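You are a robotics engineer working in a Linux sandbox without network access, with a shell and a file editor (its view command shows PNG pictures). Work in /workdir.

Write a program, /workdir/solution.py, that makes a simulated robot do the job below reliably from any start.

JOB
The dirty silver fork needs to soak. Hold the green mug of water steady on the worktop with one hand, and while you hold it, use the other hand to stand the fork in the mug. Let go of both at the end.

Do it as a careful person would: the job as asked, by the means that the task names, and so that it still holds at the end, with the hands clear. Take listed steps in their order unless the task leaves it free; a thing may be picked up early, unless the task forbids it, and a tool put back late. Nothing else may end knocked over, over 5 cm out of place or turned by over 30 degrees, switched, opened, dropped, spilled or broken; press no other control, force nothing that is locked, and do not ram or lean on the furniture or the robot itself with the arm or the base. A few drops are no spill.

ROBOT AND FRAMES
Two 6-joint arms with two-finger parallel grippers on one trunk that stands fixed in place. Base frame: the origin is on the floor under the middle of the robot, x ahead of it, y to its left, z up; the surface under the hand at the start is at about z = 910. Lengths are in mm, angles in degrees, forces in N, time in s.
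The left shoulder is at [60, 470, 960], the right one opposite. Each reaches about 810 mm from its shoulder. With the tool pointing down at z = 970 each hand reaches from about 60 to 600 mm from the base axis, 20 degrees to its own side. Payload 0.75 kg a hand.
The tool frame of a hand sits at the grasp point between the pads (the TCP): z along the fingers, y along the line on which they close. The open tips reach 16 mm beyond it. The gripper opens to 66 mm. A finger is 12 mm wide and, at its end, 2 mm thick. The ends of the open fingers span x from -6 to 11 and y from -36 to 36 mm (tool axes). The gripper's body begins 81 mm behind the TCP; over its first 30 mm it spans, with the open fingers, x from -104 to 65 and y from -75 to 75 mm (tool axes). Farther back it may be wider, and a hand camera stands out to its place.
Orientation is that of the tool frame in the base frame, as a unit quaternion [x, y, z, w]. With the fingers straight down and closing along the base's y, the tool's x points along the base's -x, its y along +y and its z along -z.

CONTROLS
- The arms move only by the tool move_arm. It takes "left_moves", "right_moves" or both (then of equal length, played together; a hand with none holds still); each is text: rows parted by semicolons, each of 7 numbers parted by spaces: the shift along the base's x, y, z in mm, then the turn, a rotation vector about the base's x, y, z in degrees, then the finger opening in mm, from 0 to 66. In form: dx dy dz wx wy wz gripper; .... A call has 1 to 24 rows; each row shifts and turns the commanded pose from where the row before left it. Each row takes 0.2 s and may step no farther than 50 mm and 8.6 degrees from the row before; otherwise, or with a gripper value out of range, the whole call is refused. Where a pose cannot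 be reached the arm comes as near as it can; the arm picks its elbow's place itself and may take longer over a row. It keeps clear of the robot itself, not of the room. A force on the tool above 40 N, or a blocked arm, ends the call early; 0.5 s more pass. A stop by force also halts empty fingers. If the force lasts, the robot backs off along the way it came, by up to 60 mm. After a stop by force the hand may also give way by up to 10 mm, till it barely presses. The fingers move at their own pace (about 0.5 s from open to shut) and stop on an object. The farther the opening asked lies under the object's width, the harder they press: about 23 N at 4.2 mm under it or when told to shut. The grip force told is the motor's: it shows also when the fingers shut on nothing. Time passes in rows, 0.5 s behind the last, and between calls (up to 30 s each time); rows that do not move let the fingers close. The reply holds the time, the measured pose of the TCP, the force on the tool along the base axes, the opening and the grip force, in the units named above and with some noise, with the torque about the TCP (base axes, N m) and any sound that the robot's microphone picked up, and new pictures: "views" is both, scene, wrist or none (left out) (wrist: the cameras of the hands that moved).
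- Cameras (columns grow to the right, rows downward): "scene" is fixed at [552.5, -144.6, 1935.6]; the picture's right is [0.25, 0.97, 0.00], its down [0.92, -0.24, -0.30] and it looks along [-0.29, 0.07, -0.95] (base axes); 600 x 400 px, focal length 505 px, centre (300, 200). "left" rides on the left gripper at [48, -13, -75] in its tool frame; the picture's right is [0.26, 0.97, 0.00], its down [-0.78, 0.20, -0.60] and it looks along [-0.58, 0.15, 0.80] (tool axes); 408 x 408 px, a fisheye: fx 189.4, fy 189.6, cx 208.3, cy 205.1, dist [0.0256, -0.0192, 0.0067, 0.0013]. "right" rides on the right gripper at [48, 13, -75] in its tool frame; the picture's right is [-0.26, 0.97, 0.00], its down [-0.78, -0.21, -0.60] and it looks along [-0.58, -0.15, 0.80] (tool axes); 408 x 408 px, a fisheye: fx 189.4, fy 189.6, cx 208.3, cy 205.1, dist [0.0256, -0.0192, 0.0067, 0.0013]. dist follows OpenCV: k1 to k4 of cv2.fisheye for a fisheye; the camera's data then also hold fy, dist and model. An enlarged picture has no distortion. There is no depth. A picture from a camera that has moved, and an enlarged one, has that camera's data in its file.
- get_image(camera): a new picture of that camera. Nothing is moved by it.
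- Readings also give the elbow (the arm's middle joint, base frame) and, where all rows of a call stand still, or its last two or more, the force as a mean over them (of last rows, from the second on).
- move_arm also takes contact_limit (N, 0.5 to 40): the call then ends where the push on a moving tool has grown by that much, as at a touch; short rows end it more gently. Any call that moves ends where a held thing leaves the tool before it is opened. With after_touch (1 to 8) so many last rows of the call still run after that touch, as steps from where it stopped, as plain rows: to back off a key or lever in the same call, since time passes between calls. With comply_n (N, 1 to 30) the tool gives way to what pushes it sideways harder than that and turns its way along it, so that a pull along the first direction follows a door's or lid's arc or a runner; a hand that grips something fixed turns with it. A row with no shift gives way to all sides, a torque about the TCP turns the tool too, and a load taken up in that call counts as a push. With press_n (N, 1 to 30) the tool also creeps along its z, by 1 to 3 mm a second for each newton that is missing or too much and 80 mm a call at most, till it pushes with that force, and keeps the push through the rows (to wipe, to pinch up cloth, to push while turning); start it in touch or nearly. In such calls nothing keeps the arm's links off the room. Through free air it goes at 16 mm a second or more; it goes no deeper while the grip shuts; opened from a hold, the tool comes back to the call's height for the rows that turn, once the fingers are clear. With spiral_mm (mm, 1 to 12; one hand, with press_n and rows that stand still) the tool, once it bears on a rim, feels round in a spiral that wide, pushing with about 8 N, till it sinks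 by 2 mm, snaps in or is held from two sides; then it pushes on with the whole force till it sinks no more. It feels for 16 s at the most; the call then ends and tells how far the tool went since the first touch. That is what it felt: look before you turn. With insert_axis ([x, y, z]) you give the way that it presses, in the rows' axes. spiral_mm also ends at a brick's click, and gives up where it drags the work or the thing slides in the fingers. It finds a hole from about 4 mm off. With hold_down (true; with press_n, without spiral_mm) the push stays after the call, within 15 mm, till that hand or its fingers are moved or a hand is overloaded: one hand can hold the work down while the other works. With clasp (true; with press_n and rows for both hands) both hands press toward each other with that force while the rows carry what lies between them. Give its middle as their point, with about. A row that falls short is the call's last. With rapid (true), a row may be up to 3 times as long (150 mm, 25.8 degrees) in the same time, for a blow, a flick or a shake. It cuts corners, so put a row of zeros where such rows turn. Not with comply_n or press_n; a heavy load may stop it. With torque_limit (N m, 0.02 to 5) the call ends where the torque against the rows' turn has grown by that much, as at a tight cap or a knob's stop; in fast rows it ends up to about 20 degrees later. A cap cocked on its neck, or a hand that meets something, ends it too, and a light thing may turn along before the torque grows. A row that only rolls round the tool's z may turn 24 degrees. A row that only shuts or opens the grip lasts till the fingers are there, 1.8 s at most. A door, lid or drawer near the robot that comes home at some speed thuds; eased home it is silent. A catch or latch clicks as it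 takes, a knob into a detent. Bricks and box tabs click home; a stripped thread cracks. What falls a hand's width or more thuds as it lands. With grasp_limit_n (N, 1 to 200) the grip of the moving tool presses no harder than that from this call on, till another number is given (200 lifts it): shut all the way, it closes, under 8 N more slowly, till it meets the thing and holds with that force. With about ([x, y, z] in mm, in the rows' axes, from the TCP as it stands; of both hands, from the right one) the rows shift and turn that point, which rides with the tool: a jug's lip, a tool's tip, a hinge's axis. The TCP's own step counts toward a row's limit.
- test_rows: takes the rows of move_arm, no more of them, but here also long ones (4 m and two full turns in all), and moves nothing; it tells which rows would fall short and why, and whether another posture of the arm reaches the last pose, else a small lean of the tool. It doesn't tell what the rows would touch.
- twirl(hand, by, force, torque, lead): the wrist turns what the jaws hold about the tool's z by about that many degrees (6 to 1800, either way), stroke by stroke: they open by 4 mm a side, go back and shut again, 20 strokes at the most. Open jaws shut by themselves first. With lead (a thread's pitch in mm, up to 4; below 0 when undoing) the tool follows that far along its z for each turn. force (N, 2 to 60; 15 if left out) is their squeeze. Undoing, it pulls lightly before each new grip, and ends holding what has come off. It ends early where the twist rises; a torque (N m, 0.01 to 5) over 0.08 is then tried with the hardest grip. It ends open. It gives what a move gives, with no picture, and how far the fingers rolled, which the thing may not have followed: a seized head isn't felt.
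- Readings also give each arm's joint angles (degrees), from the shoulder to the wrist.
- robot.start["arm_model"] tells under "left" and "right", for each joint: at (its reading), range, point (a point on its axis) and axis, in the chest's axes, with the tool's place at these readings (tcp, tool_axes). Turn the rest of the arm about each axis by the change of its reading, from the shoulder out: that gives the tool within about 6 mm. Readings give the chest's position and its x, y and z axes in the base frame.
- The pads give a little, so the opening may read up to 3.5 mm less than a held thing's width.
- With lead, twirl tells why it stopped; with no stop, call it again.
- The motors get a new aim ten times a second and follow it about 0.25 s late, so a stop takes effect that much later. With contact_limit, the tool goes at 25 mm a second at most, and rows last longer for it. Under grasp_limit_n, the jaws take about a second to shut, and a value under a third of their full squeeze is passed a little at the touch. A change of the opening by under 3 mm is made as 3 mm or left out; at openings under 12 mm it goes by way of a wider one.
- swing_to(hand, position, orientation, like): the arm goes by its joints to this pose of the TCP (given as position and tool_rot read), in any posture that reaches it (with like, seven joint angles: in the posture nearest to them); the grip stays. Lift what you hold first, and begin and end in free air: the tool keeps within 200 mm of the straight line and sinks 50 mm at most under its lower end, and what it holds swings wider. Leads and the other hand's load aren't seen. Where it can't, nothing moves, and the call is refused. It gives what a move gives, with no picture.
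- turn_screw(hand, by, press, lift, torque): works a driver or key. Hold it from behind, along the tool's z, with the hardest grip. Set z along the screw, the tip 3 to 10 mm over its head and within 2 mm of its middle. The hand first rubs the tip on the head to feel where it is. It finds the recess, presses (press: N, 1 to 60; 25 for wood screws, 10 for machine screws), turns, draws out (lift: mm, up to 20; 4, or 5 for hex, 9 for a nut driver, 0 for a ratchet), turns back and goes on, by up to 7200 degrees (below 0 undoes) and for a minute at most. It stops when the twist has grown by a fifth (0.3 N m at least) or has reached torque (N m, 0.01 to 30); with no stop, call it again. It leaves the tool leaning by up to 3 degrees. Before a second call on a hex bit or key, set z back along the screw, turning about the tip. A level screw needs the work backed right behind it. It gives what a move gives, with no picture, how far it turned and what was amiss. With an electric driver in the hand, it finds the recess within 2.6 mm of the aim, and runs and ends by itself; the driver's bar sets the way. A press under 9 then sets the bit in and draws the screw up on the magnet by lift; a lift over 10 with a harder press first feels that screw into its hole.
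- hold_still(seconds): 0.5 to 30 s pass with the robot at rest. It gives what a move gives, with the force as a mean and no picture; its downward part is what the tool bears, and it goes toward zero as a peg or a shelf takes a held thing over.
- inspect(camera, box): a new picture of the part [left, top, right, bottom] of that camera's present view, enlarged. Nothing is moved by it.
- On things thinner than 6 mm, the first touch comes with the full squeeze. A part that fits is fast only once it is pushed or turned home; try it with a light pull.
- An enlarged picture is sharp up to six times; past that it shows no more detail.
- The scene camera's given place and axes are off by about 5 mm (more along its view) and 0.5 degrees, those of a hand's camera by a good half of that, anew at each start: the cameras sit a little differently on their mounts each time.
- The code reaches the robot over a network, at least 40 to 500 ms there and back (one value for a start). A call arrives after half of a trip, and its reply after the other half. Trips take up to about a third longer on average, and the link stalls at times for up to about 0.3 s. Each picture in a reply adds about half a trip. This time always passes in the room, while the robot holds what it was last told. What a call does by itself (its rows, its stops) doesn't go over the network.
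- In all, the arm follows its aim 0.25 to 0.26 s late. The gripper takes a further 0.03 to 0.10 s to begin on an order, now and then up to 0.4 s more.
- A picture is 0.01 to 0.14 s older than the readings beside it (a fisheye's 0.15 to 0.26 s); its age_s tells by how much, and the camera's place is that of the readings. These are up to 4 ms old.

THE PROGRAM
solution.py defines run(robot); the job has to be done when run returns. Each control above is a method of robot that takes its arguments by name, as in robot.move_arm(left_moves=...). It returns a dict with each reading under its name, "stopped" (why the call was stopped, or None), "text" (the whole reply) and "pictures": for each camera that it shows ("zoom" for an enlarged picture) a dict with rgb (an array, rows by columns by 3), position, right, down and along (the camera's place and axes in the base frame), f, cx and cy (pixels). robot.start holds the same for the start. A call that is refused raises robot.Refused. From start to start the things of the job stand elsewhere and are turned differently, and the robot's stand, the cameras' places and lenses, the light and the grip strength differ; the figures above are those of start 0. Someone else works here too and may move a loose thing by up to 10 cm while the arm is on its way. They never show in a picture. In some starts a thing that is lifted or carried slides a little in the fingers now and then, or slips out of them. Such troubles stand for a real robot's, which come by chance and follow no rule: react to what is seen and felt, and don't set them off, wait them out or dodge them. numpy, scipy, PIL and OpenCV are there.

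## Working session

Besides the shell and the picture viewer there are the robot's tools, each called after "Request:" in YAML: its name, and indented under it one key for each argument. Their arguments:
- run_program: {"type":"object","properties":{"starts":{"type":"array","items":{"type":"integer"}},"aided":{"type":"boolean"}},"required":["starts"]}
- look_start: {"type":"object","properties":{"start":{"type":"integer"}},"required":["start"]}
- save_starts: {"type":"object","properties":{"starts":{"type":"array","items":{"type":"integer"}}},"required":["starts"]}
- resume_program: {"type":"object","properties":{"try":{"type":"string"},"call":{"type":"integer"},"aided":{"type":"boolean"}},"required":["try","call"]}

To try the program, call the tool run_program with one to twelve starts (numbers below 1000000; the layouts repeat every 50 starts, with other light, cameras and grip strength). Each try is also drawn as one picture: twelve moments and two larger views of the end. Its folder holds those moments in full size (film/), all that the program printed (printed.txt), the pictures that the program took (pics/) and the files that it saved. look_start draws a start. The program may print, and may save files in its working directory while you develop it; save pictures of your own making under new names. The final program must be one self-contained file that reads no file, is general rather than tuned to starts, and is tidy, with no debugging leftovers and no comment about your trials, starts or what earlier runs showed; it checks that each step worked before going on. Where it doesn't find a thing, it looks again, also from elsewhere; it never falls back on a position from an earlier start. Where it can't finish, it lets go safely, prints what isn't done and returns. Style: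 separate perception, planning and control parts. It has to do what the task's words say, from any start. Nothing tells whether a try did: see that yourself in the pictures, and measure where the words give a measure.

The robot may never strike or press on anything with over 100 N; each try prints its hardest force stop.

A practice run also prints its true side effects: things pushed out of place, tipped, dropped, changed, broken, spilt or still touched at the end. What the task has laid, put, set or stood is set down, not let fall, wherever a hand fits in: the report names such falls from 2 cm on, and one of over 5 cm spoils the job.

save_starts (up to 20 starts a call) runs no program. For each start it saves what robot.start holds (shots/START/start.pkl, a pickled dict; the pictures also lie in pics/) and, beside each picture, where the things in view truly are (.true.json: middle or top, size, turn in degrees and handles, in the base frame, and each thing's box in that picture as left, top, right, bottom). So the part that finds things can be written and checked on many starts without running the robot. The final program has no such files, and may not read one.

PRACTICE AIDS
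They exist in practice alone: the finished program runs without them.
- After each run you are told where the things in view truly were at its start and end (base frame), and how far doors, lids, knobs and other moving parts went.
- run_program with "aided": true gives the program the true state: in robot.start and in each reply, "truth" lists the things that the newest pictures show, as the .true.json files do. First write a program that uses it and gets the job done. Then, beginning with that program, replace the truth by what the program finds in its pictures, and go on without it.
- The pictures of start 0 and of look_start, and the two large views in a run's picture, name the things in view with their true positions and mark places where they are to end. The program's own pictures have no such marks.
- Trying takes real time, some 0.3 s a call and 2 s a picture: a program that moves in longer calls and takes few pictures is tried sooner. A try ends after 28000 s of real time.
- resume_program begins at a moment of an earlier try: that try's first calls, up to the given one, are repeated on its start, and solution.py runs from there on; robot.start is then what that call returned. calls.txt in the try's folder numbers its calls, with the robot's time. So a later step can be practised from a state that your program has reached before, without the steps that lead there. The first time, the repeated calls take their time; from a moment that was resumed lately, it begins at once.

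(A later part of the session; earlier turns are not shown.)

```bash
cd /workdir && cat src/12_map.py src/20_eyes.py src/30_kin.py
```

```text
# ---- Looking over the whole worktop ---------------------------------------------------

CELL = 4.0
MAP_X, MAP_Y = np.arange(120, 901, CELL), np.arange(-760, 761, CELL)


def level(height):
    """The points of the worktop's map, at this height above it."""
    return np.stack(np.broadcast_arrays(MAP_X[:, None], MAP_Y, WORKTOP + height), -1)


def disc(radius):
    return cv2.getStructuringElement(cv2.MORPH_ELLIPSE, (2 * int(radius + 0.5) + 1,) * 2)


def open_worktop(view, known=0):
    """A mask of the smooth, evenly coloured stretch of worktop; what is known already counts as part of it."""
    points = level(0)[(MAP_X > 320) & (MAP_X < 580)][:, np.abs(MAP_Y) < 420]
    light, redness = (view.sample(image, points)[view.shows(points)] for image in (view.light, view.redness))
    lit = light > np.percentile(light, 80) - 0.5
    light, redness = np.median(light[lit]), np.median(redness[lit])
    marked = ((np.hypot(*slopes(view.light, 1.0)) > 0.045) | (np.hypot(*slopes(view.warmth, 1.2)) > 0.028)
              | (view.light < light - 0.7)
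              | (np.abs(blur(view.redness, 1.2) - redness) > 0.06) & (view.light < light + 0.15))
    scale = view.scale(points[view.shows(points)].mean(0))
    patches = ndimage.label(marked & (known == 0))[0]
    plain = (patches == 0) | (np.bincount(patches.ravel())[patches] < 60 * scale ** 2)
    stretches = ndimage.label(cv2.morphologyEx(plain.astype(np.uint8), cv2.MORPH_OPEN, disc(14 * scale)))[0]
    sizes = np.bincount(view.sample(stretches.astype(np.float32), points, cv2.INTER_NEAREST).astype(int).ravel(), minlength=2)
    return (stretches == 1 + sizes[1:].argmax()).astype(np.uint8)


def summits(points, values, least, count):
    """The points at the highest summits of a map, within the robot's reach."""
    values = np.where((points[..., 0] < 760) & (np.abs(points[..., 1]) < 600), values, 0)
    found = (values == ndimage.maximum_filter(values, 17)) & (values > least)
    return points[found][np.argsort(-values[found])[:count]]


def mug_guesses(view):
    """Poses near which the mug may stand: where the view is green, the nearest to the robot's middle first."""
    points = level(65)
    found = summits(points, blur(view.sample(view.green, points) * view.shows(points), 6), 0.03, 6)
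    return [standing(x, y, 0.0) for x, y, _ in sorted(found, key=lambda p: np.hypot(p[0] - 400, p[1]))[:3]]


def fork_guesses(view):
    """Poses near which the fork may lie: a red-brown patch on the worktop with a handle to it, the likeliest first."""
    points = level(7)
    shown = view.shows(points)
    redness = view.sample(blur(np.clip(view.redness, 0.02, 0.35), 1.0), points)
    redness = peaks(np.where(shown, redness, np.median(redness[shown])), 2)
    bare = cv2.filter2D(view.sample(open_worktop(view), points), cv2.CV_32F, disc(12) / disc(12).sum())
    x, y = grid((-6, -3, 0, 3, 6), (-6, -3, 0, 3, 6))
    guesses = []
    for patch in summits(points, redness * (bare > 0.2), 0.005, 6):
        score, pose = scan([ForkSigns(view, patch)], [standing(patch[0] + x, patch[1] + y, yaw) @ shift(-66 * X)
                                                      for yaw in np.arange(0, 360, 4.0)], 0.25)
        beside = carry(pose, fork_points(*grid(np.arange(-95, 96, 10), (-26, 26))))
        sides = bare[map_index(beside)].reshape(-1, 2).mean(0)
        if sides.min() > 0.3:
            guesses.append((score + 0.5 * sides.mean(), pose))
    return [pose for score, pose in sorted(guesses, key=lambda item: -item[0])[:3]]


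def map_index(points):
    return tuple(np.clip(np.rint((points[..., k] - axis[0]) / CELL), 0, len(axis) - 1).astype(int)
                 for k, axis in enumerate((MAP_X, MAP_Y)))


class Worktop:
    """What else stands on the worktop. Whatever is narrow is taken to be low, the rest to be
    as tall as the pictures allow. Later views fill in what the earlier ones don't show."""

    HEIGHTS = np.array([20.0, 50.0, 80.0, 105.0, 130.0])

    def __init__(self, views, robot, mug, fork):
        circle = np.column_stack([26 * heading(np.arange(0, 360, 30.0)), np.full(12, 22.0)])
        body = np.concatenate([circle + [0, 0, z, 0] for z in (5, 30, 55, 82)])
        handle = np.column_stack([HANDLE_LINE, np.full(len(HANDLE_LINE), 15.0)])
        known = np.concatenate([carry_balls(mug, np.concatenate([body, handle])),
                                carry_balls(fork, fork_balls() + [0, 0, 0, 9])])
        heights, seen = np.zeros(level(0).shape[:2]), np.zeros(level(0).shape[:2], bool)
        for view in views:
            hidden = view.cover(robot + [0, 0, 0, 12])
            bare = open_worktop(view, view.cover(known) | hidden) & (1 - hidden)
            column = np.cumprod([1 - view.sample(bare, level(h)) for h in (0, *self.HEIGHTS[:-1])], 0)
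            new = ~seen & view.shows(level(0)) & (view.sample(hidden, level(0)) == 0)
            heights[new], seen = (column * self.HEIGHTS[:, None, None]).max(0)[new], seen | new
        free = seen & (heights == 0)
        self.front = np.median(MAP_X[free[:, np.abs(MAP_Y) < 250].argmax(0)])
        heights[MAP_X < self.front + 20] = 0
        broad = ndimage.binary_opening(heights, disc(30 / CELL))
        heights = np.where(broad, heights, np.minimum(heights, self.HEIGHTS[0]))
        self.free, self.heights = ndimage.distance_transform_edt(free, CELL), heights
        self.distances = np.dstack([ndimage.distance_transform_edt(heights < h, CELL) for h in self.HEIGHTS])

    def room(self, balls):
        """How much bare worktop there is round these balls."""
        return (self.free[map_index(balls)] - balls[..., 3]).min(-1)

    def headroom(self, balls):
        """How far these balls are from the nearest thing."""
        above = np.maximum(balls[..., 2:3] - WORKTOP - self.HEIGHTS, 0)
        return (np.hypot(self.distances[map_index(balls)], above).min(-1) - balls[..., 3]).min(-1)


# ---- Taking pictures and judging them ------------------------------------------------

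def mug_outline(mug):
    ring = MUG_RADIUS * heading(np.arange(0, 360, 30.0))
    return carry(mug, np.concatenate([ring, ring + MUG_HEIGHT * Z, HANDLE_LINE[::3]]))


def fork_outline(fork, start=-FORK_END):
    return carry(fork, fork_points(*grid(np.linspace(start, FORK_END, 20), (-6, 6))))


class Eyes:
    """Finds the mug and the fork. What a hand's camera finds is given as that arm's readings
    have it, errors included, so that the arm can go there by them. None: it isn't seen."""

    def __init__(self, robot, arms):
        self.robot, self.arms = robot, arms
        self.cameras = {name: View(picture) for name, picture in robot.start["pictures"].items()}
        for hand, arm in arms.items():
            self.cameras[hand] = self.cameras[hand].moved(inverse(arm.pose))

    def picture(self, camera):
        return View(self.robot.get_image(camera=camera)["pictures"][camera])

    def zoom(self, camera, points, margin):
        view = self.cameras[camera]
        box = (view if camera == "scene" else view.moved(self.arms[camera].pose)).box(points, margin)
        return box and View(self.robot.inspect(camera=camera, box=box)["pictures"]["zoom"])

    def find_mug(self, views):
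        for camera, view in views.items():
            for guess in mug_guesses(view):
                zoom = self.zoom(camera, mug_outline(guess)[:24], 80)
                if zoom:
                    mug, body, handle = fit_mug(zoom, guess, 32, known_turn=False)
                    if body > 0.2 and handle > 0.2:
                        return mug
        return None

    def find_fork(self, views, mug):
        for camera, view in views.items():
            for guess in fork_guesses(view):
                zoom = self.zoom(camera, fork_outline(guess), 30)
                if zoom:
                    fork, outline, dirt = fit_fork(zoom, guess, 8, 5)
                    if outline > 0.35 and dirt > 0.1 and mug_clearance(carry_balls(fork, fork_balls()), mug) > -20:
                        return fork
        return None

    def mug_near(self, camera, mug, also=np.zeros((0, 3))):
        """The mug, near where it was, and a view of it and of some more points, put right by where it was."""
        view = self.zoom(camera, np.concatenate([mug_outline(mug), also]), 28)
        if view:
            pose, body, _ = fit_mug(view, mug, 14) if camera == "scene" else fit_mug(view, mug, 14, 9, 2.5)
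            if body > 0.24:
                return pose, view.moved(mug @ inverse(pose))
        return None, view

    def fork_from_hand(self, hand, fork, doubt):
        """The lying fork in a hand's camera, near where it was; doubt is 1 for a first look."""
        view = self.zoom(hand, fork_outline(fork), 35 * doubt)
        if view:
            pose, outline, dirt = fit_fork(view, fork, 16 * doubt, 5 * doubt, 9 * doubt, 2.5 * doubt)
            if outline > 0.4 and (dirt > 0.08 or not view.shows(spot(pose, ForkSigns.DIRT))):
                return pose
        return None

    def fork_in_hand(self, hand, held):
        """The fork's pose in the tool as it is now, or as it was if the camera doesn't show it well."""
        tool = self.arms[hand].pose
        view = self.zoom(hand, fork_outline(tool @ held), 18)
        if view:
            pose, outline, _ = fit_held_fork(view, tool, held)
            if outline > 0.42:
                return pose
        return held

    def fork_over_mug(self, views, fork):
        """The fork in the air, from views that agree on where the mug stands. It has to show from two sides."""
        pose, outline, dirt = fit_raised_fork(views, fork, (13, 13, 11), 3)
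        shown = (dirt > 0.04) & (outline + np.minimum(dirt, 0.25) > 0.4)
        sights = unit(spot(pose, FORK_TIP) - np.array([view.eye for view in views]))[shown]
        crossed = (np.abs(sights @ sights.T) < np.cos(np.radians(25))).any()
        return pose if crossed and np.linalg.norm(spot(pose, FORK_TIP) - spot(fork, FORK_TIP)) < 50 else None

    def fork_stands(self, views, mug):
        """Whether the fork leans in the mug: plainly in the first view, from above, or else in two views."""
        _, outline, dirt = fit_standing_fork(views, mug)
        shown = outline + np.minimum(dirt, 0.15)
        return shown[0] > 0.26 or (shown > 0.18).sum() >= 2


# ======================================================================================
# Planning
# ======================================================================================

class Kinematics:
    """One arm as a chain: swivel, shoulder, elbow, forearm roll, wrist bend, tool roll."""

    TOOL_AT_ZERO = np.array([[0, 0, 1, 0], [0, 1, 0, 0], [-1, 0, 0, 0], [0, 0, 0, 1]], float)
    USED = [0, 1, 3, 4, 5, 6]

    def __init__(self, hand, start):
        model = start["arm_model"][hand]
        points = np.array(model["point"]) + start["chest position"]
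        shoulder, elbow, wrist = points[[1, 3, 5]]
        self.hand, self.shoulder = hand, shoulder
        self.upper, self.fore = np.linalg.norm(elbow - shoulder), np.linalg.norm(wrist - elbow)
        self.palm = np.linalg.norm(np.add(model["tcp"], start["chest position"]) - wrist)
        mirror = np.sign(model["axis"][0][2])
        self.signs = np.array([mirror, 1, 1, mirror, 1, mirror])
        self.low, self.high = np.array(model["range"])[self.USED].T
        at = self.angles(model["at"])
        upper = elbow - shoulder
        self.crook = np.degrees(np.arctan2(upper @ heading(at[0]), upper[2])) - at[1]  # the elbow's angle when straight
        self.reserve = 8.0  # how much reach a plan has to leave unused

    def angles(self, reading):
        return np.array(reading)[self.USED] * self.signs

    def joints(self, q):
        """Where the elbow and the wrist are."""
        out = heading(q[..., 0])
        lean, dip = np.radians(q[..., 1:2] + self.crook), np.radians(q[..., 1:2] + q[..., 2:3] - 90)
        elbow = self.shoulder + self.upper * (np.sin(lean) * out + np.cos(lean) * Z)
        return elbow, elbow + self.fore * (np.cos(dip) * out - np.sin(dip) * Z)

    def forward(self, q):
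        q = np.asarray(q, float)
        return (shift(self.joints(q)[1]) @ about(Z, q[..., 0]) @ about(Y, q[..., 1] + q[..., 2] - 90)
                @ about(X, q[..., 3]) @ about(Y, q[..., 4]) @ about(X, q[..., 5])
                @ self.TOOL_AT_ZERO @ shift(self.palm * Z))

    def solve(self, pose, like=None):
        """Joint angles for tool poses, and how much reach is left (below 0: out of reach).

        Of the wrist's two postures it is the one with the less rolled forearm, or the one
        that is nearer to the angles in like."""
        offset = place(pose) - self.palm * pose[..., :3, 2] - self.shoulder
        distance = np.linalg.norm(offset, axis=-1)
        a, b = self.upper, self.fore
        span = np.clip(distance, abs(a - b) + 1, a + b)
        inner = np.degrees(np.arccos(np.clip((a * a + b * b - span ** 2) / (2 * a * b), -1, 1)))
        rise = np.degrees(np.arcsin(offset[..., 2] / distance)
                          + np.arccos(np.clip((a * a + span ** 2 - b * b) / (2 * a * span), -1, 1)))
        swivel, shoulder, elbow = bearing(offset), 90 - rise - self.crook, 180 + self.crook - inner
        m = about(Y, 90 - shoulder - elbow) @ about(Z, -swivel) @ pose @ self.TOOL_AT_ZERO.T
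        bend = np.degrees(np.arccos(np.clip(m[..., 0, 0], -1, 1)))
        roll = np.degrees(np.arctan2(m[..., 1, 0], -m[..., 2, 0]))
        spin = np.degrees(np.arctan2(m[..., 0, 1], m[..., 0, 2]))
        first = np.stack([swivel, shoulder, elbow, roll, bend, spin], -1)
        second = np.stack([swivel, shoulder, elbow, wrap(roll + 180), -bend, wrap(spin + 180)], -1)
        if like is None:
            swap = np.abs(roll) > 135
        else:
            swap = np.abs(second - like).sum(-1) < np.abs(first - like).sum(-1)
        return np.where(swap[..., None], second, first), a + b - distance

    def strain(self, q, spare_reach):
        """A cost that grows toward the limits of the arm and is infinite at them."""
        margin = np.minimum(q - self.low, self.high - q)[..., [0, 1, 3, 4, 5]].min(-1)
        cost = (ramp(margin, 20, 4) + 1.5 * ramp(spare_reach, 55, 8) + 0.8 * ramp(np.abs(q[..., 4]), 22, 0)
                + 0.3 * ramp(-np.abs(q[..., 3]), -80, -140))
        return np.where((margin < 4) | (spare_reach < self.reserve) | (q[..., 2] > self.high[2] - 12), np.inf, cost)

    def balls(self, q, opening, held=None):
        """Balls that cover the gripper, the links, and the fork if it is held at this pose in the tool."""
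        tool = self.forward(q)
        elbow, wrist = self.joints(q)
        links = [wrist + t * (elbow - wrist) for t in (0.17, 0.35, 0.55, 0.78, 1.0)]
        links += [elbow + t * (self.shoulder - elbow) for t in (0.25, 0.5)]
        links = np.stack(links, -2)
        parts = [carry_balls(tool, hand_balls(self.hand, opening)),
                 np.concatenate([links, np.full(links.shape[:-1] + (1,), 38.0)], -1)]
        if held is not None:
            parts.append(carry_balls(tool @ held, fork_balls()))
        return np.concatenate(parts, -2)


def ramp(value, free, full):
    """0 on the far side of free, 1 at full, growing as a square."""
    return np.maximum((free - value) / (free - full), 0.0) ** 2


def clearance(first, second):
    """The least distance between two sets of balls; leading axes are broadcast."""
    middle = np.array([450.0, 0.0, 1000.0, 0.0])
    first, second = (first - middle).astype(np.float32), (second - middle).astype(np.float32)
    a, b = first[..., :3], second[..., :3]
    squares = (a * a).sum(-1)[..., :, None] + (b * b).sum(-1)[..., None, :] - 2 * a @ np.swapaxes(b, -1, -2)
    return (np.sqrt(np.maximum(squares, 0)) - first[..., :, None, 3] - second[..., None, :, 3]).min((-1, -2))


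def mug_clearance(balls, mug):
    """The least distance from the balls to the mug, taken as a solid body with its handle."""
    local = carry(inverse(mug), balls[..., :3])
    side, above = np.hypot(local[..., 0], local[..., 1]) - MUG_RADIUS, local[..., 2] - MUG_HEIGHT
    body = np.hypot(np.maximum(side, 0), np.maximum(above, 0)) + np.minimum(np.maximum(side, above), 0)
    handle = carry_balls(mug, np.column_stack([HANDLE_LINE[::2], np.full(7, HANDLE_WIDTH / 2)]))
    return np.minimum((body - balls[..., 3]).min(-1), clearance(balls, handle))


def height(balls):
    """How far the lowest of the balls is above the worktop."""
    return (balls[..., 2] - balls[..., 3]).min(-1) - WORKTOP
```

```bash
cd /workdir && cat src/31_plan.py src/40_control.py
```

```text
# ---- The ways to take the fork, to hold the mug and to stand the fork in it ----------

FORK_OPENING = 34.0                     # how far the fingers are open round the fork
HOLD_KINDS = ("astride its handle", "through its handle", "by its wall")
HOLD_OPENINGS = (44.0, 30.0, 30.0)      # how far the fingers are open round the mug, for each kind
HOLD_WIDTHS = (14.0, 10.0, 6.0)
BACK_OFF = 65.0                         # from how far back a hand looks at what it is to take
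HOVER = 35.0                            # how high the tines wait above the rim
MUG_SLIDE = 39.0                        # how far the mug is slid if it is out of reach
DEPTH = MUG_HEIGHT - MUG_FLOOR


def other(hand):
    return HANDS[1 - HANDS.index(hand)]


def fork_grip(along, pitch, cant, flip):
    """The tool's pose in the fork's frame, with the finger ends down at the worktop.

    along: where the fingers cross the handle; pitch: the angle from the tines' direction down
    to the fingers'; cant: the lean to the side; flip: 180 turns the camera to the other side."""
    tool = about(X, cant) @ about(Y, pitch) @ Kinematics.TOOL_AT_ZERO @ about(Z, flip)
    slope = np.abs(tool[..., 2, 0])
    tips = np.stack(np.broadcast_arrays(
        along + 3 * tool[..., 0, 2], 0.0, TIP_HALF_WIDTH * slope + 5 * np.abs(tool[..., 2, 1])), -1)
    return shift(tips) @ tool @ shift(-TIP_REACH * Z)


def mug_grips():
    """Ways to hold the mug: tool poses in its frame, their costs, and the index of their kind."""
    slope, swing, flip = grid((25, 35, 45, 55, 65, 78, 90), (-36, -24, -12, 0, 12, 24, 36), (0, 180))
    arc = np.minimum(slope, 58)
    bar = np.array([52.0, 0, 60.5]) + 21.3 * about(Y, -arc)[..., :3, 0]
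    astride = (shift(bar) @ about(Z, 180.0) @ about(Y, arc) @ about(Z, swing) @ about(Y, slope - arc), flip,
               0.5 * (swing / 30) ** 2 + 0.3 * ((slope - 45) / 40) ** 2)
    slope, swing, flip = grid((26, 34, 42, 50), (-92, -78, -64, -50, 50, 64, 78, 92), (0, 180))
    through = (shift([72.5, 0, 57.0]) @ about(Z, 180 + swing) @ about(Y, slope), flip,
               0.9 + 0.3 * (swing / 90) ** 2 + 0.3 * ((slope - 30) / 20) ** 2)
    where, side, slope, flip = grid(np.arange(45, 316, 15), (-90, 90), (36, 44, 54, 66, 80), (0, 180))
    wall = (MUG_BORE + 1) * heading(where) + (MUG_HEIGHT - 5) * Z
    pinch = (shift(wall) @ about(Z, where + side) @ about(Y, slope), flip, 1.8 + 0.4 * ((slope - 60) / 20) ** 2)
    kinds = (astride, through, pinch)
    return (np.concatenate([pose @ Kinematics.TOOL_AT_ZERO @ about(Z, flip) @ shift(-4 * Z) for pose, flip, _ in kinds]),
            np.concatenate([cost + 0.15 * (flip > 0) for _, flip, cost in kinds]),
            np.concatenate([np.full(len(cost), k) for k, (_, _, cost) in enumerate(kinds)]))


def fork_in_mug(facing, toward, lean):
    """The fork's pose with its tips on the mug's floor, relative to the middle of the mug's foot.

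    It faces one way, and its handle leans toward another way by the angle lean."""
    upright = about(Z, facing) @ about(Y, 90.0 + FORK_RISE) @ shift(-FORK_TIP)
    aside = 0.5 * DEPTH * np.tan(np.radians(lean))
    tips = MUG_FLOOR * Z - np.asarray(aside)[..., None] * heading(toward) + 5 * heading(facing)
    return shift(tips) @ about(heading(toward + 90), lean) @ upright


def fork_on_way(final, rise):
    """The fork's pose when its tips are this far above their final place, and nearer the middle."""
    share = min(rise / DEPTH, 1.0)
    return shift((spot(final, FORK_TIP) - 5 * final[..., :3, 2]) * [-share, -share, 0] + rise * Z) @ final


def leaning_balls(mug):
    """Balls that cover a fork in the mug, whichever way it leans."""
    ways = heading(np.arange(0, 360, 30.0))
    return carry_balls(mug, np.concatenate([np.column_stack([out * ways + up * Z, np.full(12, 20.0)])
                                            for out, up in ((55, 120), (85, 150))]))


def lookout(hand, x, y, z):
    """A tool pose high over the worktop from which the hand's camera looks ahead and inward."""
    side = 1 if hand == "left" else -1
    return shift([x, side * y, WORKTOP + z]) @ about(Z, -side * 12.0) @ about(Y, 60.0) @ Kinematics.TOOL_AT_ZERO


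def backed_off(tool, distance=BACK_OFF):
    return tool @ shift(-distance * Z)


def cheapest(cost, count):
    order = np.argsort(cost)[:count]
    return order[np.isfinite(cost[order])]


@dataclass
class Holds:
    """Ways to hold the mug, one in each row."""
    grips: np.ndarray
    costs: np.ndarray
    kinds: np.ndarray
    balls: np.ndarray     # of the arm that holds
    leaving: np.ndarray   # of that arm as it lets go and backs off


@dataclass
class Finish:
    """How the job is ended, once the fork is in a hand."""
    cost: float
    hold: np.ndarray      # the holding tool in the mug's frame
    kind: int
    final: np.ndarray     # the fork, as fork_in_mug gives it
    info: tuple = ()


@dataclass
class Pick:
    """Which hand takes the fork and how; with lay_at, only to lay it there for a better grip."""
    cost: float
    hand: str
    grip: np.ndarray
    lay_at: np.ndarray = None
    info: tuple = ()


@dataclass
class Slide:
    """How the mug is slid into reach."""
    cost: float
    hand: str
    hold: np.ndarray
    kind: int
    offset: np.ndarray


class Planner:
    def __init__(self, start):
        self.arms = {hand: Kinematics(hand, start) for hand in HANDS}
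        self.worktop = None

    def risk(self, balls):
        return 2.5 * ramp(self.worktop.headroom(balls), 30, 0)

    def line(self, hand, poses):
        """Joint angles and the cost for tool poses that are passed in turn (first axis)."""
        arm = self.arms[hand]
        q, spare = arm.solve(poses, like=arm.solve(poses[0])[0])
        jump = np.abs(np.diff(q, axis=0)).max((0, -1))
        return q, np.where(jump > 100, np.inf, arm.strain(q, spare).max(0) + 0.8 * ramp(-jump, -25, -100))

    def picks(self, hand, tools, mug):
        """The cost of taking the fork, or laying it down, with each of these tool poses."""
        q, cost = self.line(hand, np.stack([tools, backed_off(tools), shift(25 * Z) @ tools]))
        usable = cost < 4
        cost[~usable] = np.inf
        if usable.any():
            balls = self.arms[hand].balls(q[:2, usable], 50.0)
            near, low = mug_clearance(balls, mug).min(0), height(balls[0, :, FINGER_BALLS:])
            cost[usable] += np.where((near < 12) | (low < 8), np.inf,
                                     ramp(near, 45, 12) + 0.7 * ramp(low, 40, 8) + self.risk(balls[0]))
        return cost

    def holds(self, hand, mug, count=36):
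        """The best ways for this hand to hold the mug."""
        arm = self.arms[hand]
        grips, cost, kinds = mug_grips()
        q, strain = self.line(hand, np.stack([mug @ grips, backed_off(mug @ grips)]))
        balls = np.concatenate([arm.balls(q[0, kinds == k], width) for k, width in enumerate(HOLD_WIDTHS)])
        near, low = mug_clearance(balls[:, FINGER_BALLS:], mug), height(balls[:, FINGER_BALLS:])
        cost += strain + np.where((near < 12) | (low < 20), np.inf, 0.5 * ramp(low, 60, 20) + self.risk(balls))
        best = np.concatenate([cheapest(np.where(kinds == k, cost, np.inf), count) for k in range(len(HOLD_KINDS))])
        leaving = np.concatenate(list(arm.balls(q[:, best], 30.0)), -2)
        return Holds(grips[best], cost[best], kinds[best], balls[best], leaving)

    def finish(self, hand, held, mug, holds, count=50):
        """The best way to stand the fork, which this hand holds at the pose held, in the held mug."""
        arm, foot = self.arms[hand], shift(place(mug))
        facing, side, lean = np.concatenate([
            grid(np.arange(0, 360, 15), (0, 40, -40, 90, -90, 140, -140, 180), (8, 16, 23)),
            grid(np.arange(0, 360, 5), (0,), (27, 31))], 1)
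        final = fork_in_mug(facing, facing + side, lean)
        tools = [foot @ fork_on_way(final, rise) @ inverse(held) for rise in (0, DEPTH / 2, DEPTH + HOVER)]
        q, cost = self.line(hand, np.stack([backed_off(tools[0], 45)] + tools))
        cost += 0.5 * ((lean - 19) / 11) ** 2 + 0.4 * np.abs(np.sin(np.radians(side)))
        usable = np.flatnonzero(np.isfinite(cost))
        if not len(usable) or not len(holds.costs):
            return None
        balls = arm.balls(q[1, usable], FORK_OPENING)
        near, low = mug_clearance(balls, mug), height(balls)
        cost[usable] += np.where((near < 4) | (low < 18), np.inf,
                                 3 * ramp(near, 28, 8) + 0.5 * ramp(low, 80, 25) + self.risk(balls))
        spread = [cheapest(np.where(facing // 30 == sector, cost, np.inf), 4) for sector in range(12)]
        best = np.unique(np.concatenate(spread + [cheapest(cost, count // 2)]))
        if not len(best):
            return None
        swept = arm.balls(q[1:, best], FORK_OPENING, held)
        swept[:, :, -len(fork_balls()):, 3] -= 8
        swept = np.concatenate(list(swept), -2)
        at_rest = foot @ fork_in_mug(facing[best], (facing + side)[best], np.full(len(best), 33.0))
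        room = np.stack([clearance(one, holds.balls) for one in swept])
        after = clearance(carry_balls(at_rest, fork_balls()[:5])[:, None], holds.leaving[None])
        total = cost[best, None] + holds.costs + 3 * ramp(room, 35, 8) + ramp(after, 35, 8)
        total[(room < 4) | (after < 4)] = np.inf
        i, j = np.unravel_index(np.argmin(total), total.shape)
        if not np.isfinite(total[i, j]):
            return None
        k = best[i]
        return Finish(total[i, j], holds.grips[j], int(holds.kinds[j]), final[k], ('HTW'[holds.kinds[j]], int(facing[k]), int(side[k]), int(lean[k]), round(float(room[i, j])), round(float(holds.costs[j]), 1), round(float(cost[k]), 1)))

    def useful_grips(self, mug):
        """The grips on the fork with which the job can be ended: (cost, hand, along, pitch, flip)."""
        found = []
        for hand in HANDS:
            holds = self.holds(other(hand), mug)
            for along, pitches, extra in ((-46, (48, 60, 75, 90, 105), 0.0), (-64, (44, 52, 62, 80, 100), 0.8)):
                for pitch, flip in itertools.product(pitches, (180, 0)):
                    finish = self.finish(hand, inverse(fork_grip(along, pitch, 0.0, flip)), mug, holds)
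                    if finish:
                        found.append((finish.cost + extra + (flip == 0) * (0.3 + ramp(pitch, 75, 48)), hand, along, pitch, flip, finish.info))
                if found and min(found)[0] < 1.5:
                    break
        return sorted(found)

    def pick(self, fork, mug, may_lay=True):
        """The best way to take the fork from where it lies, or None."""
        grips = self.useful_grips(mug)
        options = []
        cants = np.array([0.0, -5, 5, -10, 10, -15, 15])
        for cost, hand, along, pitch, flip, info in grips:
            tools = fork_grip(along, pitch, cants, flip)
            costs = cost + self.picks(hand, fork @ tools, mug) + (cants / 10) ** 2 * (0.8 if along > -50 else 2.0)
            options.append(Pick(costs.min(), hand, tools[costs.argmin()], None, (along, pitch, flip, int(cants[costs.argmin()])) + info))
        if grips and may_lay and min(o.cost for o in options) > grips[0][0] + 1.5:
            options += self.detours(fork, mug, grips[:6])
        return min((o for o in options if np.isfinite(o.cost)), key=lambda o: o.cost, default=None)

    def detours(self, fork, mug, grips):
        """Ways to lay the fork where one of these grips can take it."""
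        x, y, yaw = grid(np.arange(290, 560, 30), np.arange(-330, 331, 30), np.arange(0, 360, 20))
        spots = standing(x, y, yaw)
        balls = carry_balls(spots, fork_balls())
        free = (self.worktop.room(balls) > 25) & (mug_clearance(balls, mug) > 50)
        spots = spots[free]
        if not len(spots):
            return []
        then = np.min([cost + self.picks(hand, spots @ fork_grip(along, pitch, 0.0, flip), mug)
                       for cost, hand, along, pitch, flip, _ in grips], 0)
        then += 1.5 + np.linalg.norm(place(spots) - place(fork), axis=-1) / 600
        best = cheapest(then, 400)
        spots, then = spots[best], then[best]
        along, pitch, cant, flip = grid((-25, 0), (48, 60, 75, 90, 105, 120, 132), (-27, -18, -9, 0, 9, 18, 27), (0, 180))
        tools = fork_grip(along, pitch, cant, flip)
        options = []
        for hand in HANDS:
            first = self.picks(hand, fork @ tools, mug) + (cant / np.where(along < -10, 12, 22)) ** 2 + 0.1 * (along > -10)
            for k in cheapest(first, 24 if len(spots) else 0):
                total = first[k] + then + self.picks(hand, spots @ tools[k], mug)
                q = self.arms[hand].solve(np.concatenate([[fork], spots]) @ tools[k])[0]
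                total += np.abs(q[1:] - q[0]).max(-1) / 300
                options.append(Pick(total.min(), hand, tools[k], spots[total.argmin()], ('lay', along[k], pitch[k], cant[k], flip[k], round(first[k], 1), round(then[total.argmin()], 1))))
        return options

    def slide(self, fork, mug):
        """The best short slide of the mug, for when it stands where the hands can't work together."""
        options = []
        for way in np.arange(0, 360, 30.0):
            moved = shift(MUG_SLIDE * heading(way)) @ mug
            body = carry_balls(moved, np.array([[0, 0, 70, MUG_RADIUS], [60, 0, 60, 15]]))
            if self.worktop.headroom(body) < 8 or mug_clearance(carry_balls(fork, fork_balls()), moved) < 25:
                continue
            pick = self.pick(fork, moved)
            for hand in HANDS if pick else ():
                holds = self.holds(hand, mug)
                costs = holds.costs + self.line(hand, np.stack([moved @ holds.grips, backed_off(moved @ holds.grips)]))[1]
                options += [Slide(pick.cost + 0.3 * costs[k], hand, holds.grips[k], holds.kinds[k], place(moved) - place(mug))
                            for k in cheapest(costs, 1)]
        return min(options, key=lambda o: o.cost, default=None)

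    def viewpoints(self, hand, mug, others, then, best_slope=0.0):
        """Tool poses from which this hand's camera sees the mug and the tines over it, the best first.

        They look from other sides than the tool does at the pose then, which comes next."""
        arm = self.arms[hand]
        way, slope, distance = grid(np.arange(0, 360, 12), (12, 24, 36, 48, 60), (100, 135, 170))
        tools = (shift(spot(mug, (MUG_HEIGHT + 55) * Z)) @ about(Z, way) @ about(Y, slope)
                 @ Kinematics.TOOL_AT_ZERO @ shift(-distance[:, None] * Z))
        q, spare = arm.solve(tools)
        balls = arm.balls(q, OPEN)
        room = np.minimum(clearance(balls, others), mug_clearance(balls, mug))
        alike = np.cos(np.radians(way - bearing(place(mug) - place(then)))) ** 2
        cost = (arm.strain(q, spare) + self.risk(balls) + np.where(room < 20, np.inf, 2 * ramp(room, 55, 20))
                + ramp(height(balls), 60, 20) + np.abs(q - arm.solve(then)[0]).max(-1) / 90
                + alike ** 2 + ((slope - best_slope) / 50) ** 2 + ((distance - 125) / 80) ** 2)
        return tools[sorted(np.concatenate([cheapest(np.where(way // 36 == k, cost, np.inf), 1) for k in range(10)]),
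                            key=cost.__getitem__)]

    def route(self, hand, start, goal, opening, mug, others, held=None):
        """Joint angles from start to goal that keep the arm, and the fork in it, clear of things."""
        arm = self.arms[hand]

        def room(q):
            balls = arm.balls(q, opening, held)
            if self.worktop is None:
                return np.stack([height(balls), height(balls) - 130, clearance(balls, others), height(balls)], -1)
            return np.stack([height(balls), mug_clearance(balls, mug), clearance(balls, others),
                             self.worktop.headroom(balls)], -1)

        def trouble(path):
            wanted = np.minimum(room(path[[0, -1]]), 45.0) - 3
            sweep = np.cumsum(np.linalg.norm(np.diff(path, axis=0, prepend=path[:1]) * [2, 2, 2, 1, 1, 1], axis=-1))
            ease = np.minimum(wanted[0] + 0.6 * sweep[:, None], wanted[1] + 0.6 * (sweep[-1] - sweep[:, None]))
            lack = np.maximum(np.minimum(ease, 45.0) - room(path), 0).max(0)
            tool = arm.forward(path)
            cost = lack @ [1, 1, 1, 0.3] + sweep[-1] / 40 + max(place(tool)[:, 2].max() - WORKTOP - 330, 0) / 10
            if held is not None:
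                cost += np.maximum(self.worktop.front + 60 - place(tool @ held)[:, 0], 0).max() / 8
            return cost

        def through(*corners):
            legs = [np.linspace(a, b, 2 + int(np.abs(b - a).max() / 4))[1:] for a, b in zip(corners, corners[1:])]
            return np.concatenate([[corners[0]]] + legs)

        def raised(q, by):
            return np.clip(q + by * np.array([0, -1, -0.2, 0, 0, 0]), arm.low + 4, arm.high - 4)

        paths = [through(start, goal)]
        paths += [through(start, raised((start + goal) / 2, by), goal) for by in (6, 14, 24)]
        paths += [through(start, raised(start, a), raised(goal, b), goal)
                  for a, b in itertools.product((0, 7, 15, 26), repeat=2) if a or b]
        for share, by in itertools.product((0, 1), (0, 10, 22)):
            corner = np.concatenate([(start, goal)[share][:3], (goal, start)[share][3:]])
            paths.append(through(start, raised((start, goal)[0], by), raised(corner, by), raised(goal, by), goal))
        return min(paths, key=trouble)


# ======================================================================================
# Control
# ======================================================================================

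class Arm:
    """Moves one arm. Its joints are soft and stick, so the command has to lead each joint by
    its play in the way that it goes, and every move starts from where the tool was read."""

    ROWS = 24

    def __init__(self, robot, kinematics):
        self.robot, self.kinematics, self.hand = robot, kinematics, kinematics.hand
        self.opening, self.lead = OPEN, np.zeros(6)
        self.read(robot.start)

    @staticmethod
    def play(q):
        """How far the command must be ahead of each joint to move it."""
        return np.array([0.1, 1.0 + 0.013 * q[1], 0.6, 0.3, 0.35, 0.05])

    @staticmethod
    def sag(q):
        """How far the command must be off each joint to bear the arm's weight."""
        return np.array([0.0, -0.8 - 0.02 * q[1], 0.0, 0.0, 0.0, 0.0])

    def read(self, reply):
        self.pose = shift(reply[self.hand + "_position"])
        self.pose[:3, :3] = Rotation.from_quat(reply[self.hand + "_tool_rot"]).as_matrix()
        angles = self.kinematics.angles(reply[self.hand + "_joint angles"])
        self.q, self.spare_reach = self.kinematics.solve(self.pose, like=angles)
        self.width = reply[self.hand + "_width"]

    def balls(self, held=None):
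        return self.kinematics.balls(self.q, self.width, held)

    def send(self, steps, **options):
        """Command these steps, one a row. Returns why the arm was stopped, or None."""
        for first in range(0, len(steps), self.ROWS):
            rows = ";".join(" ".join(f"{v:.3f}" for v in (*step, self.opening))
                            for step in steps[first:first + self.ROWS])
            reply = self.robot.move_arm(**{self.hand + "_moves": rows}, **options)
            self.read(reply)
            if reply["stopped"]:
                self.lead = np.clip(-self.sag(self.q), -self.play(self.q), self.play(self.q))
                return reply["stopped"]
        return None

    def track(self, path):
        """Go through these joint angles, one set a row.

        An elbow that gets past straight locks, so it is kept bent: the more, the longer the way."""
        away = np.linalg.norm(place(self.kinematics.forward(path)) - place(self.pose), axis=1)
        path[:, 2] = np.maximum(path[:, 2], self.kinematics.crook + 16 + np.minimum(away / 25, 12))
        lead, aims = self.lead, [self.q + self.lead + self.sag(self.q)]
        for before, q in zip([self.q] + list(path), path):
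            lead = np.clip(lead + 12 * (q - before), -self.play(q), self.play(q))
            aims.append(q + lead + self.sag(q))
        poses, steps = self.kinematics.forward(aims), []
        for step in map(gap, poses, poses[1:]):
            parts = int(max(np.linalg.norm(step[:3]) / 36, np.linalg.norm(step[3:]) / 7)) + 1
            steps += [step / parts] * parts
        stopped = self.send(steps + [np.zeros(6)])
        if not stopped:
            self.lead = np.clip(path[-1] + lead - self.q, -self.play(self.q), self.play(self.q))
        return stopped

    def follow(self, path, pace=28.0):
        """Go along a path of joint angles at about pace mm a row, easing in and out."""
        path = np.concatenate([[self.q], path[1:]])
        poses = self.kinematics.forward(path)
        legs = np.array(list(map(gap, poses, poses[1:])))
        lengths = np.max([np.linalg.norm(legs[:, :3], axis=1), 4.5 * np.linalg.norm(legs[:, 3:], axis=1),
                          4 * np.abs(np.diff(path, axis=0)).max(1)], 0) / pace + 1e-6
        marks = np.concatenate([[0], np.cumsum(lengths)])
        rows = int(np.ceil(marks[-1])) + (2 if marks[-1] > 2 else 1)
        speeds = np.minimum(np.minimum(np.arange(rows) + 0.4, rows - 0.3 - np.arange(rows)) / 2, 1)
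        passed = np.cumsum(speeds) / speeds.sum() * marks[-1]
        return self.track(np.stack([np.interp(passed, marks, joint) for joint in path.T], -1))

    def straight(self, goal, pace=15.0):
        """Go to the goal along a straight line."""
        step, path = gap(self.pose, goal), [self.q]
        for share in np.linspace(0, 1, 2 + int(np.abs(step).max() / 6))[1:]:
            path.append(self.kinematics.solve(nudge(self.pose, share * step), like=path[-1])[0])
        return self.follow(np.array(path), pace)

    def go(self, goal, pace=15.0, within=2.5, tries=5):
        """Go straight to the goal, again while the soft joints leave the tool off it."""
        lag = np.zeros(3)
        for _ in range(tries):
            stopped = self.straight(goal, pace)
            error = gap(self.pose, goal)
            lag += error[:3]
            if stopped or np.linalg.norm(lag) > 35 or np.linalg.norm(error * [1, 1, 1, 1.5, 1.5, 1.5]) < within:
                break
        return stopped

    def sink(self, rows=8):
        """Creep straight down while nothing bears the tool. Returns how far it sank."""
        pose, q = self.pose, self.q
        self.send(np.zeros((rows, 6)), press_n=3, insert_axis=[0, 0, -1])
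        self.lead = np.clip(self.lead + 12 * (self.q - q), -self.play(q), self.play(q))
        return place(pose)[2] - place(self.pose)[2]

    def touch_down(self, floor):
        """Creep down till the tool, or what it holds, rests on something. False if it passes the floor."""
        self.sink()
        while place(self.pose)[2] > floor:
            if self.sink() < 0.8:
                return True
        return False

    def grip(self, opening, rows=3, **options):
        self.opening = opening
        return self.send(np.zeros((rows, 6)), **options)

    def pinch(self, force):
        """Shut the fingers with their ends kept down on the worktop."""
        return self.grip(0, rows=4, press_n=3, insert_axis=[0, 0, -1], grasp_limit_n=force)
```

```bash
cd /workdir && cat tools/dev.py tools/devrun.py tools/lib.py tools/build.sh tools/brief.sh tools/trace.py tools/fits.py; ls; ls runs | tail -30
```

```text
# ---------------- dev only ----------------
import pickle
class Rec:
    def __init__(s,robot):
        s.r=robot;s.start=robot.start;s.Refused=robot.Refused;s.log=[];s.tag='';s.truth=robot.start.get('truth');s.arms=None;s.seen={}
        s.keep('start',{},robot.start)
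    def keep(s,name,kw,r):
        d={k:v for k,v in r.items() if k not in('pictures','text')}
        d['pictures']={c:{**{k:v for k,v in p.items() if k!='rgb'},'png':cv2.imencode('.png',p['rgb'])[1]} for c,p in r.get('pictures',{}).items()}
        d['call']=name;d['kw']=kw;d['tag']=s.tag
        if s.arms: d['poses']={h:a.pose.copy() for h,a in s.arms.items()};d['widths']={h:a.width for h,a in s.arms.items()}
        if r.get('truth'): s.truth=r['truth']
        s.log.append(d)
    def __getattr__(s,name):
        def f(**kw):
            r=getattr(s.r,name)(**kw);s.keep(name,kw,r);return r
        return f
    def note(s,**kw): s.log.append(dict(call='note',tag=s.tag,pictures={},**kw))
    def save(s): pickle.dump(s.log,open('log.pkl','wb'))
def true_mug(T):
    m=[t for t in T if t['name']=='dirty mug' and t['foot_top_z'][0]<914.5]
    if m: m=m[0];c=np.array(m['centre'])-18.8*heading(m['yaw']);return standing(c[0],c[1],m['yaw'])
def true_fork(T):
    f=[t for t in T if t['name']=='dirty fork']
    return f[0] if f else None
np.set_printoptions(precision=1,suppress=True,linewidth=170)
# ---- dev run ----
import time,traceback,functools
LOG=[];CUR={}
def say(*a): LOG.append(' '.join(map(str,a)))
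def _tf():
    R=CUR['R']
    if not R.truth: return ''
    f=true_fork(R.truth);m=[t for t in R.truth if t['name']=='dirty mug' and t['foot_top_z'][0]<915]
    tm=true_mug(R.truth)
    return ('| F %d %d %d y%d t%d z%d'%(*f['centre'],f['yaw'],f['tilt'],f['foot_top_z'][0]) if f else '| F-')+(' M-' if tm is None else ' M %d %d y%d'%(*place(tm)[:2],yaw_of(tm)))
def _p(p): return 'None' if p is None else '(%d %d %d y%d)'%(*place(p),yaw_of(p))
def _wrapfit(name):
    f=globals()[name]
    @functools.wraps(f)
    def g(*a,**k):
        r=f(*a,**k);R=CUR['R']
        d=gap(a[1],r[0]) if name not in('fit_held_fork',) else gap(np.eye(4),inverse(a[2])@r[0])
        if name=='fit_standing_fork': d=d[:0]
        if name=='fit_raised_fork': d[:3]=spot(r[0],FORK_TIP)-spot(a[1],FORK_TIP);CUR['tips']=spot(r[0],FORK_TIP)
        vs=a[0] if isinstance(a[0],list) else [a[0]]
        R.note(fit=name,args=a[1:],kw=k,result=r,views=[(v.index,v.eye,v.axes) for v in vs])
        say('   ',name[4:],[v.index for v in vs],d.round(0).astype(int).tolist(),*[np.round(np.asarray(x,float),2).tolist() for x in r[1:]],('tips '+str(CUR['tips'].round(0)) if name=='fit_raised_fork' else ''),_tf() if name in('fit_raised_fork','fit_standing_fork') else '')
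        return r
    globals()[name]=g
for _n in ('fit_mug','fit_fork','fit_held_fork','fit_raised_fork','fit_standing_fork'): _wrapfit(_n)
_vi=View.__init__
def _vinit(s,p): _vi(s,p);s.index=len(CUR['R'].log)-1
View.__init__=_vinit
def _wrap(cls,name,show):
    f=getattr(cls,name)
    def g(s,*a,**k):
        R=CUR['R'];old=R.tag
        if cls is Job: R.tag=name
        t=time.time()
        try: r=f(s,*a,**k)
        except Trouble as e:
            if not getattr(e,'said',0): e.said=1;say('!!',name,e,_tf())
            raise
        finally: R.tag=old
        m=show(s,a,r)
        if m is not None: say(name,m)
        return r
    setattr(cls,name,g)
def _note(s,**k): CUR['R'].note(**k)
_wrap(Job,'survey',lambda s,a,r:(_note(s,survey=(s.mug,r),heights=s.planner.worktop.heights.astype(np.uint8)),f'fork{_p(r)} mug{_p(s.mug)} front {s.planner.worktop.front} {_tf()}')[1])
_wrap(Job,'find_mug_again',lambda s,a,r:f'{_p(s.mug)} {_tf()}')
_wrap(Job,'take_fork',lambda s,a,r:f'w {a[0].width} {_tf()}')
_wrap(Job,'lay_fork',lambda s,a,r:f'{_tf()}')
_wrap(Job,'approach_mug',lambda s,a,r:f'err {r[1].round(0)}')
_wrap(Job,'hold_mug',lambda s,a,r:f'w {a[0].width} {_tf()}')
_wrap(Job,'lower_fork',lambda s,a,r:'')
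_wrap(Job,'check_end',lambda s,a,r:_tf())
_wrap(Planner,'pick',lambda s,a,r:r and f'{r.cost:.1f} {r.hand} {[x if isinstance(x,str) else float(x) for x in r.info]}')
_fin=Planner.finish
def _finish(s,*a,**k):
    r=_fin(s,*a,**k)
    if traceback.extract_stack()[-2].name!='useful_grips': say('finish',r and (round(r.cost,1),r.info))
    return r
Planner.finish=_finish
_send=Arm.send
def _snd(s,steps,**k):
    r=_send(s,steps,**k)
    if r: say('!! stop',s.hand,len(CUR['R'].log)-1,r[:90],'q',s.q.round(0))
    return r
Arm.send=_snd
_td=Arm.touch_down
def _tdn(s,floor):
    z=place(s.pose)[2];p=s.pose;r=_td(s,floor);say('    touch',r,'moved',gap(p,s.pose).round(0),'above limit',round(place(s.pose)[2]-floor),'w',s.width);return r
Arm.touch_down=_tdn
_run=run
def run(robot):
    R=CUR['R']=Rec(robot);t=time.time();_ji=Job.__init__
    def ji(s,r): _ji(s,r);R.arms=s.arms
    Job.__init__=ji
    try: _run(R)
    except Exception: say(traceback.format_exc());print('EXC',traceback.format_exc()[-300:])
    finally:
        Job.__init__=_ji;say('calls',len(R.log),'real',round(time.time()-t),'clock',[d['clock'] for d in R.log if 'clock' in d][-1]);R.save();open('log.txt','w').write('\n'.join(LOG)+'\n')
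_wrap(Job,'slide_mug',lambda s,a,r:f'{a[1].hand} {a[1].kind} {a[1].offset} {_tf()}')
import glob,pickle,json,sys,time
sys.path.insert(0,'/workdir/tools')
for f in sorted(glob.glob('/workdir/src/*.py')): exec(compile(open(f).read(),f,'exec'))
np.set_printoptions(precision=1,suppress=True,linewidth=170)
def shot(s):
    st=pickle.load(open(f'/workdir/shots/{s}/start.pkl','rb'))
    T=json.load(open(f'/workdir/shots/{s}/pics/000_scene.true.json'))['things']
    return st,*true_poses(T)
def true_poses(T):
    m=[t for t in T if t['name']=='dirty mug' and t['foot_top_z'][0]<914]
    f=[t for t in T if t['name']=='dirty fork']
    mug=fork=None
    if m: m=m[0];c=np.array(m['centre'])-18.8*heading(m['yaw']);mug=standing(c[0],c[1],m['yaw'])
    if f: f=f[0];fork=standing(*f['centre'][:2],f['yaw'])
    return mug,fork
from mont import mont
def load(run):
    if isinstance(run,int): run=glob.glob(f'/workdir/runs/{run:03d}_*')[0]
    L=pickle.load(open(run+'/log.pkl','rb'))
    for d in L:
        for p in d['pictures'].values(): p['rgb']=cv2.imdecode(p.pop('png'),1)
    return L
def pics(L,tag): return [(d,p) for d in L if d['tag']==tag for c,p in d['pictures'].items() if c=='zoom']
def bgr(p): return p['rgb'][:,:,::-1].copy()
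def draw(view_pic,pts,col=(0,255,255),im=None,r=1):
    im=bgr(view_pic) if im is None else im
    for u in View(view_pic).pixels(pts):
        if np.all(np.abs(u)<5000): cv2.circle(im,(int(round(u[0]*4)),int(round(u[1]*4))),r*4,col,-1,cv2.LINE_AA,2)
    return im
def sq(im): return cv2.resize(im,(400,400)) if im.shape[1]<500 else cv2.resize(im,(400,267))
def tfork(T):
    f=[t for t in T if t['name']=='dirty fork'];return f[0] if f else None
#!/bin/bash
cd /workdir; cat src/*.py "$@" > solution.py
#!/bin/bash
# brief.sh RUNPREFIX : compact logs
cd /workdir; for d in runs/$1*; do echo "== $d"; grep -v "^    \(mug\|fork\) \[" $d/log.txt | grep -v "^find_mug_again\|^lower_fork\|^lay_fork" | sed 's/np.float64//; s/ front [0-9.]*//' | cut -c1-${2:-150}; done
# usage: trace.py RUN from to
exec(open('/workdir/tools/lib.py').read())
L=load('/workdir/runs/'+sys.argv[1]);a,b=int(sys.argv[2]),int(sys.argv[3])
for i,d in enumerate(L[a:b],a):
    if d['call']!='move_arm': continue
    h='left' if 'left_moves' in d['kw'] else 'right'
    rows=np.array([r.split() for r in d['kw'][h+'_moves'].split(';')],float)
    t=tfork(d['truth']) if d.get('truth') else None
    print(i,d['tag'][:8],h[0],len(rows),'cmd',rows[:,:6].sum(0).round(0),'g',rows[-1,6],'pos',np.round(d[h+'_position']),'q',np.round(np.array(d[h+'_joint angles'])[[0,1,3,4,5,6]]),'F',np.round(d[h+'_force']),'w',d[h+'_width'],(d['stopped'] or '')[:60],'P' if 'press_n' in d['kw'] else '')
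# usage: fits.py RUN:idx,idx ...   draws the fits made on the pictures with those log indices
exec(open('/workdir/tools/lib.py').read())
ims=[];lab=[]
for arg in sys.argv[1:]:
    run,idx=arg.split(':');L=load('/workdir/runs/'+run)
    for i in map(int,idx.split(',')):
        p=list(L[i]['pictures'].values())[0];im=bgr(p)
        for d in L:
            for (k,eye,axes) in d.get('views',[]):
                if k!=i: continue
                v=View(p);v.eye,v.axes=eye,axes;pose=d['result'][0]
                if d['fit']=='fit_held_fork': pose=d['args'][0]@pose
                if d['fit']=='fit_mug': pts=np.concatenate([MugSigns(v,place(pose)).marks(pose)[0],HANDLE_LINE]);col=(255,0,255)
                else: pts=ForkSigns(v,place(pose)).marks(pose)[0][:-26:1];col=(0,255,255)
                for u in v.pixels(carry(pose,pts)):
                    if np.all(np.abs(u)<5000): cv2.circle(im,(int(u[0]*4),int(u[1]*4)),3,col,-1,cv2.LINE_AA,2)
        ims.append(im[:400,:400] if im.shape[1]<500 else (im[:,100:500] if 'zoom' in L[i]['pictures'] else cv2.resize(im,(400,267))));lab.append(f'{run[9:]}:{i}')
cv2.imwrite('/workdir/view/v.png',mont(ims,min(4,len(ims)),lab))
pics
runs
shots
solution.py
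src
start0
tools
view
013_start2
013_start26
013_start3
013_start32
014_start2
015_start2
016_start2
017_start2
018_start17
018_start2
018_start4
018_start6
018_start8
018_start9
019_start11
019_start12
019_start13
019_start14
019_start16
019_start18
019_start19
019_start8
020_start19
020_start20
020_start21
020_start22
020_start23
020_start24
020_start25
020_start27
```

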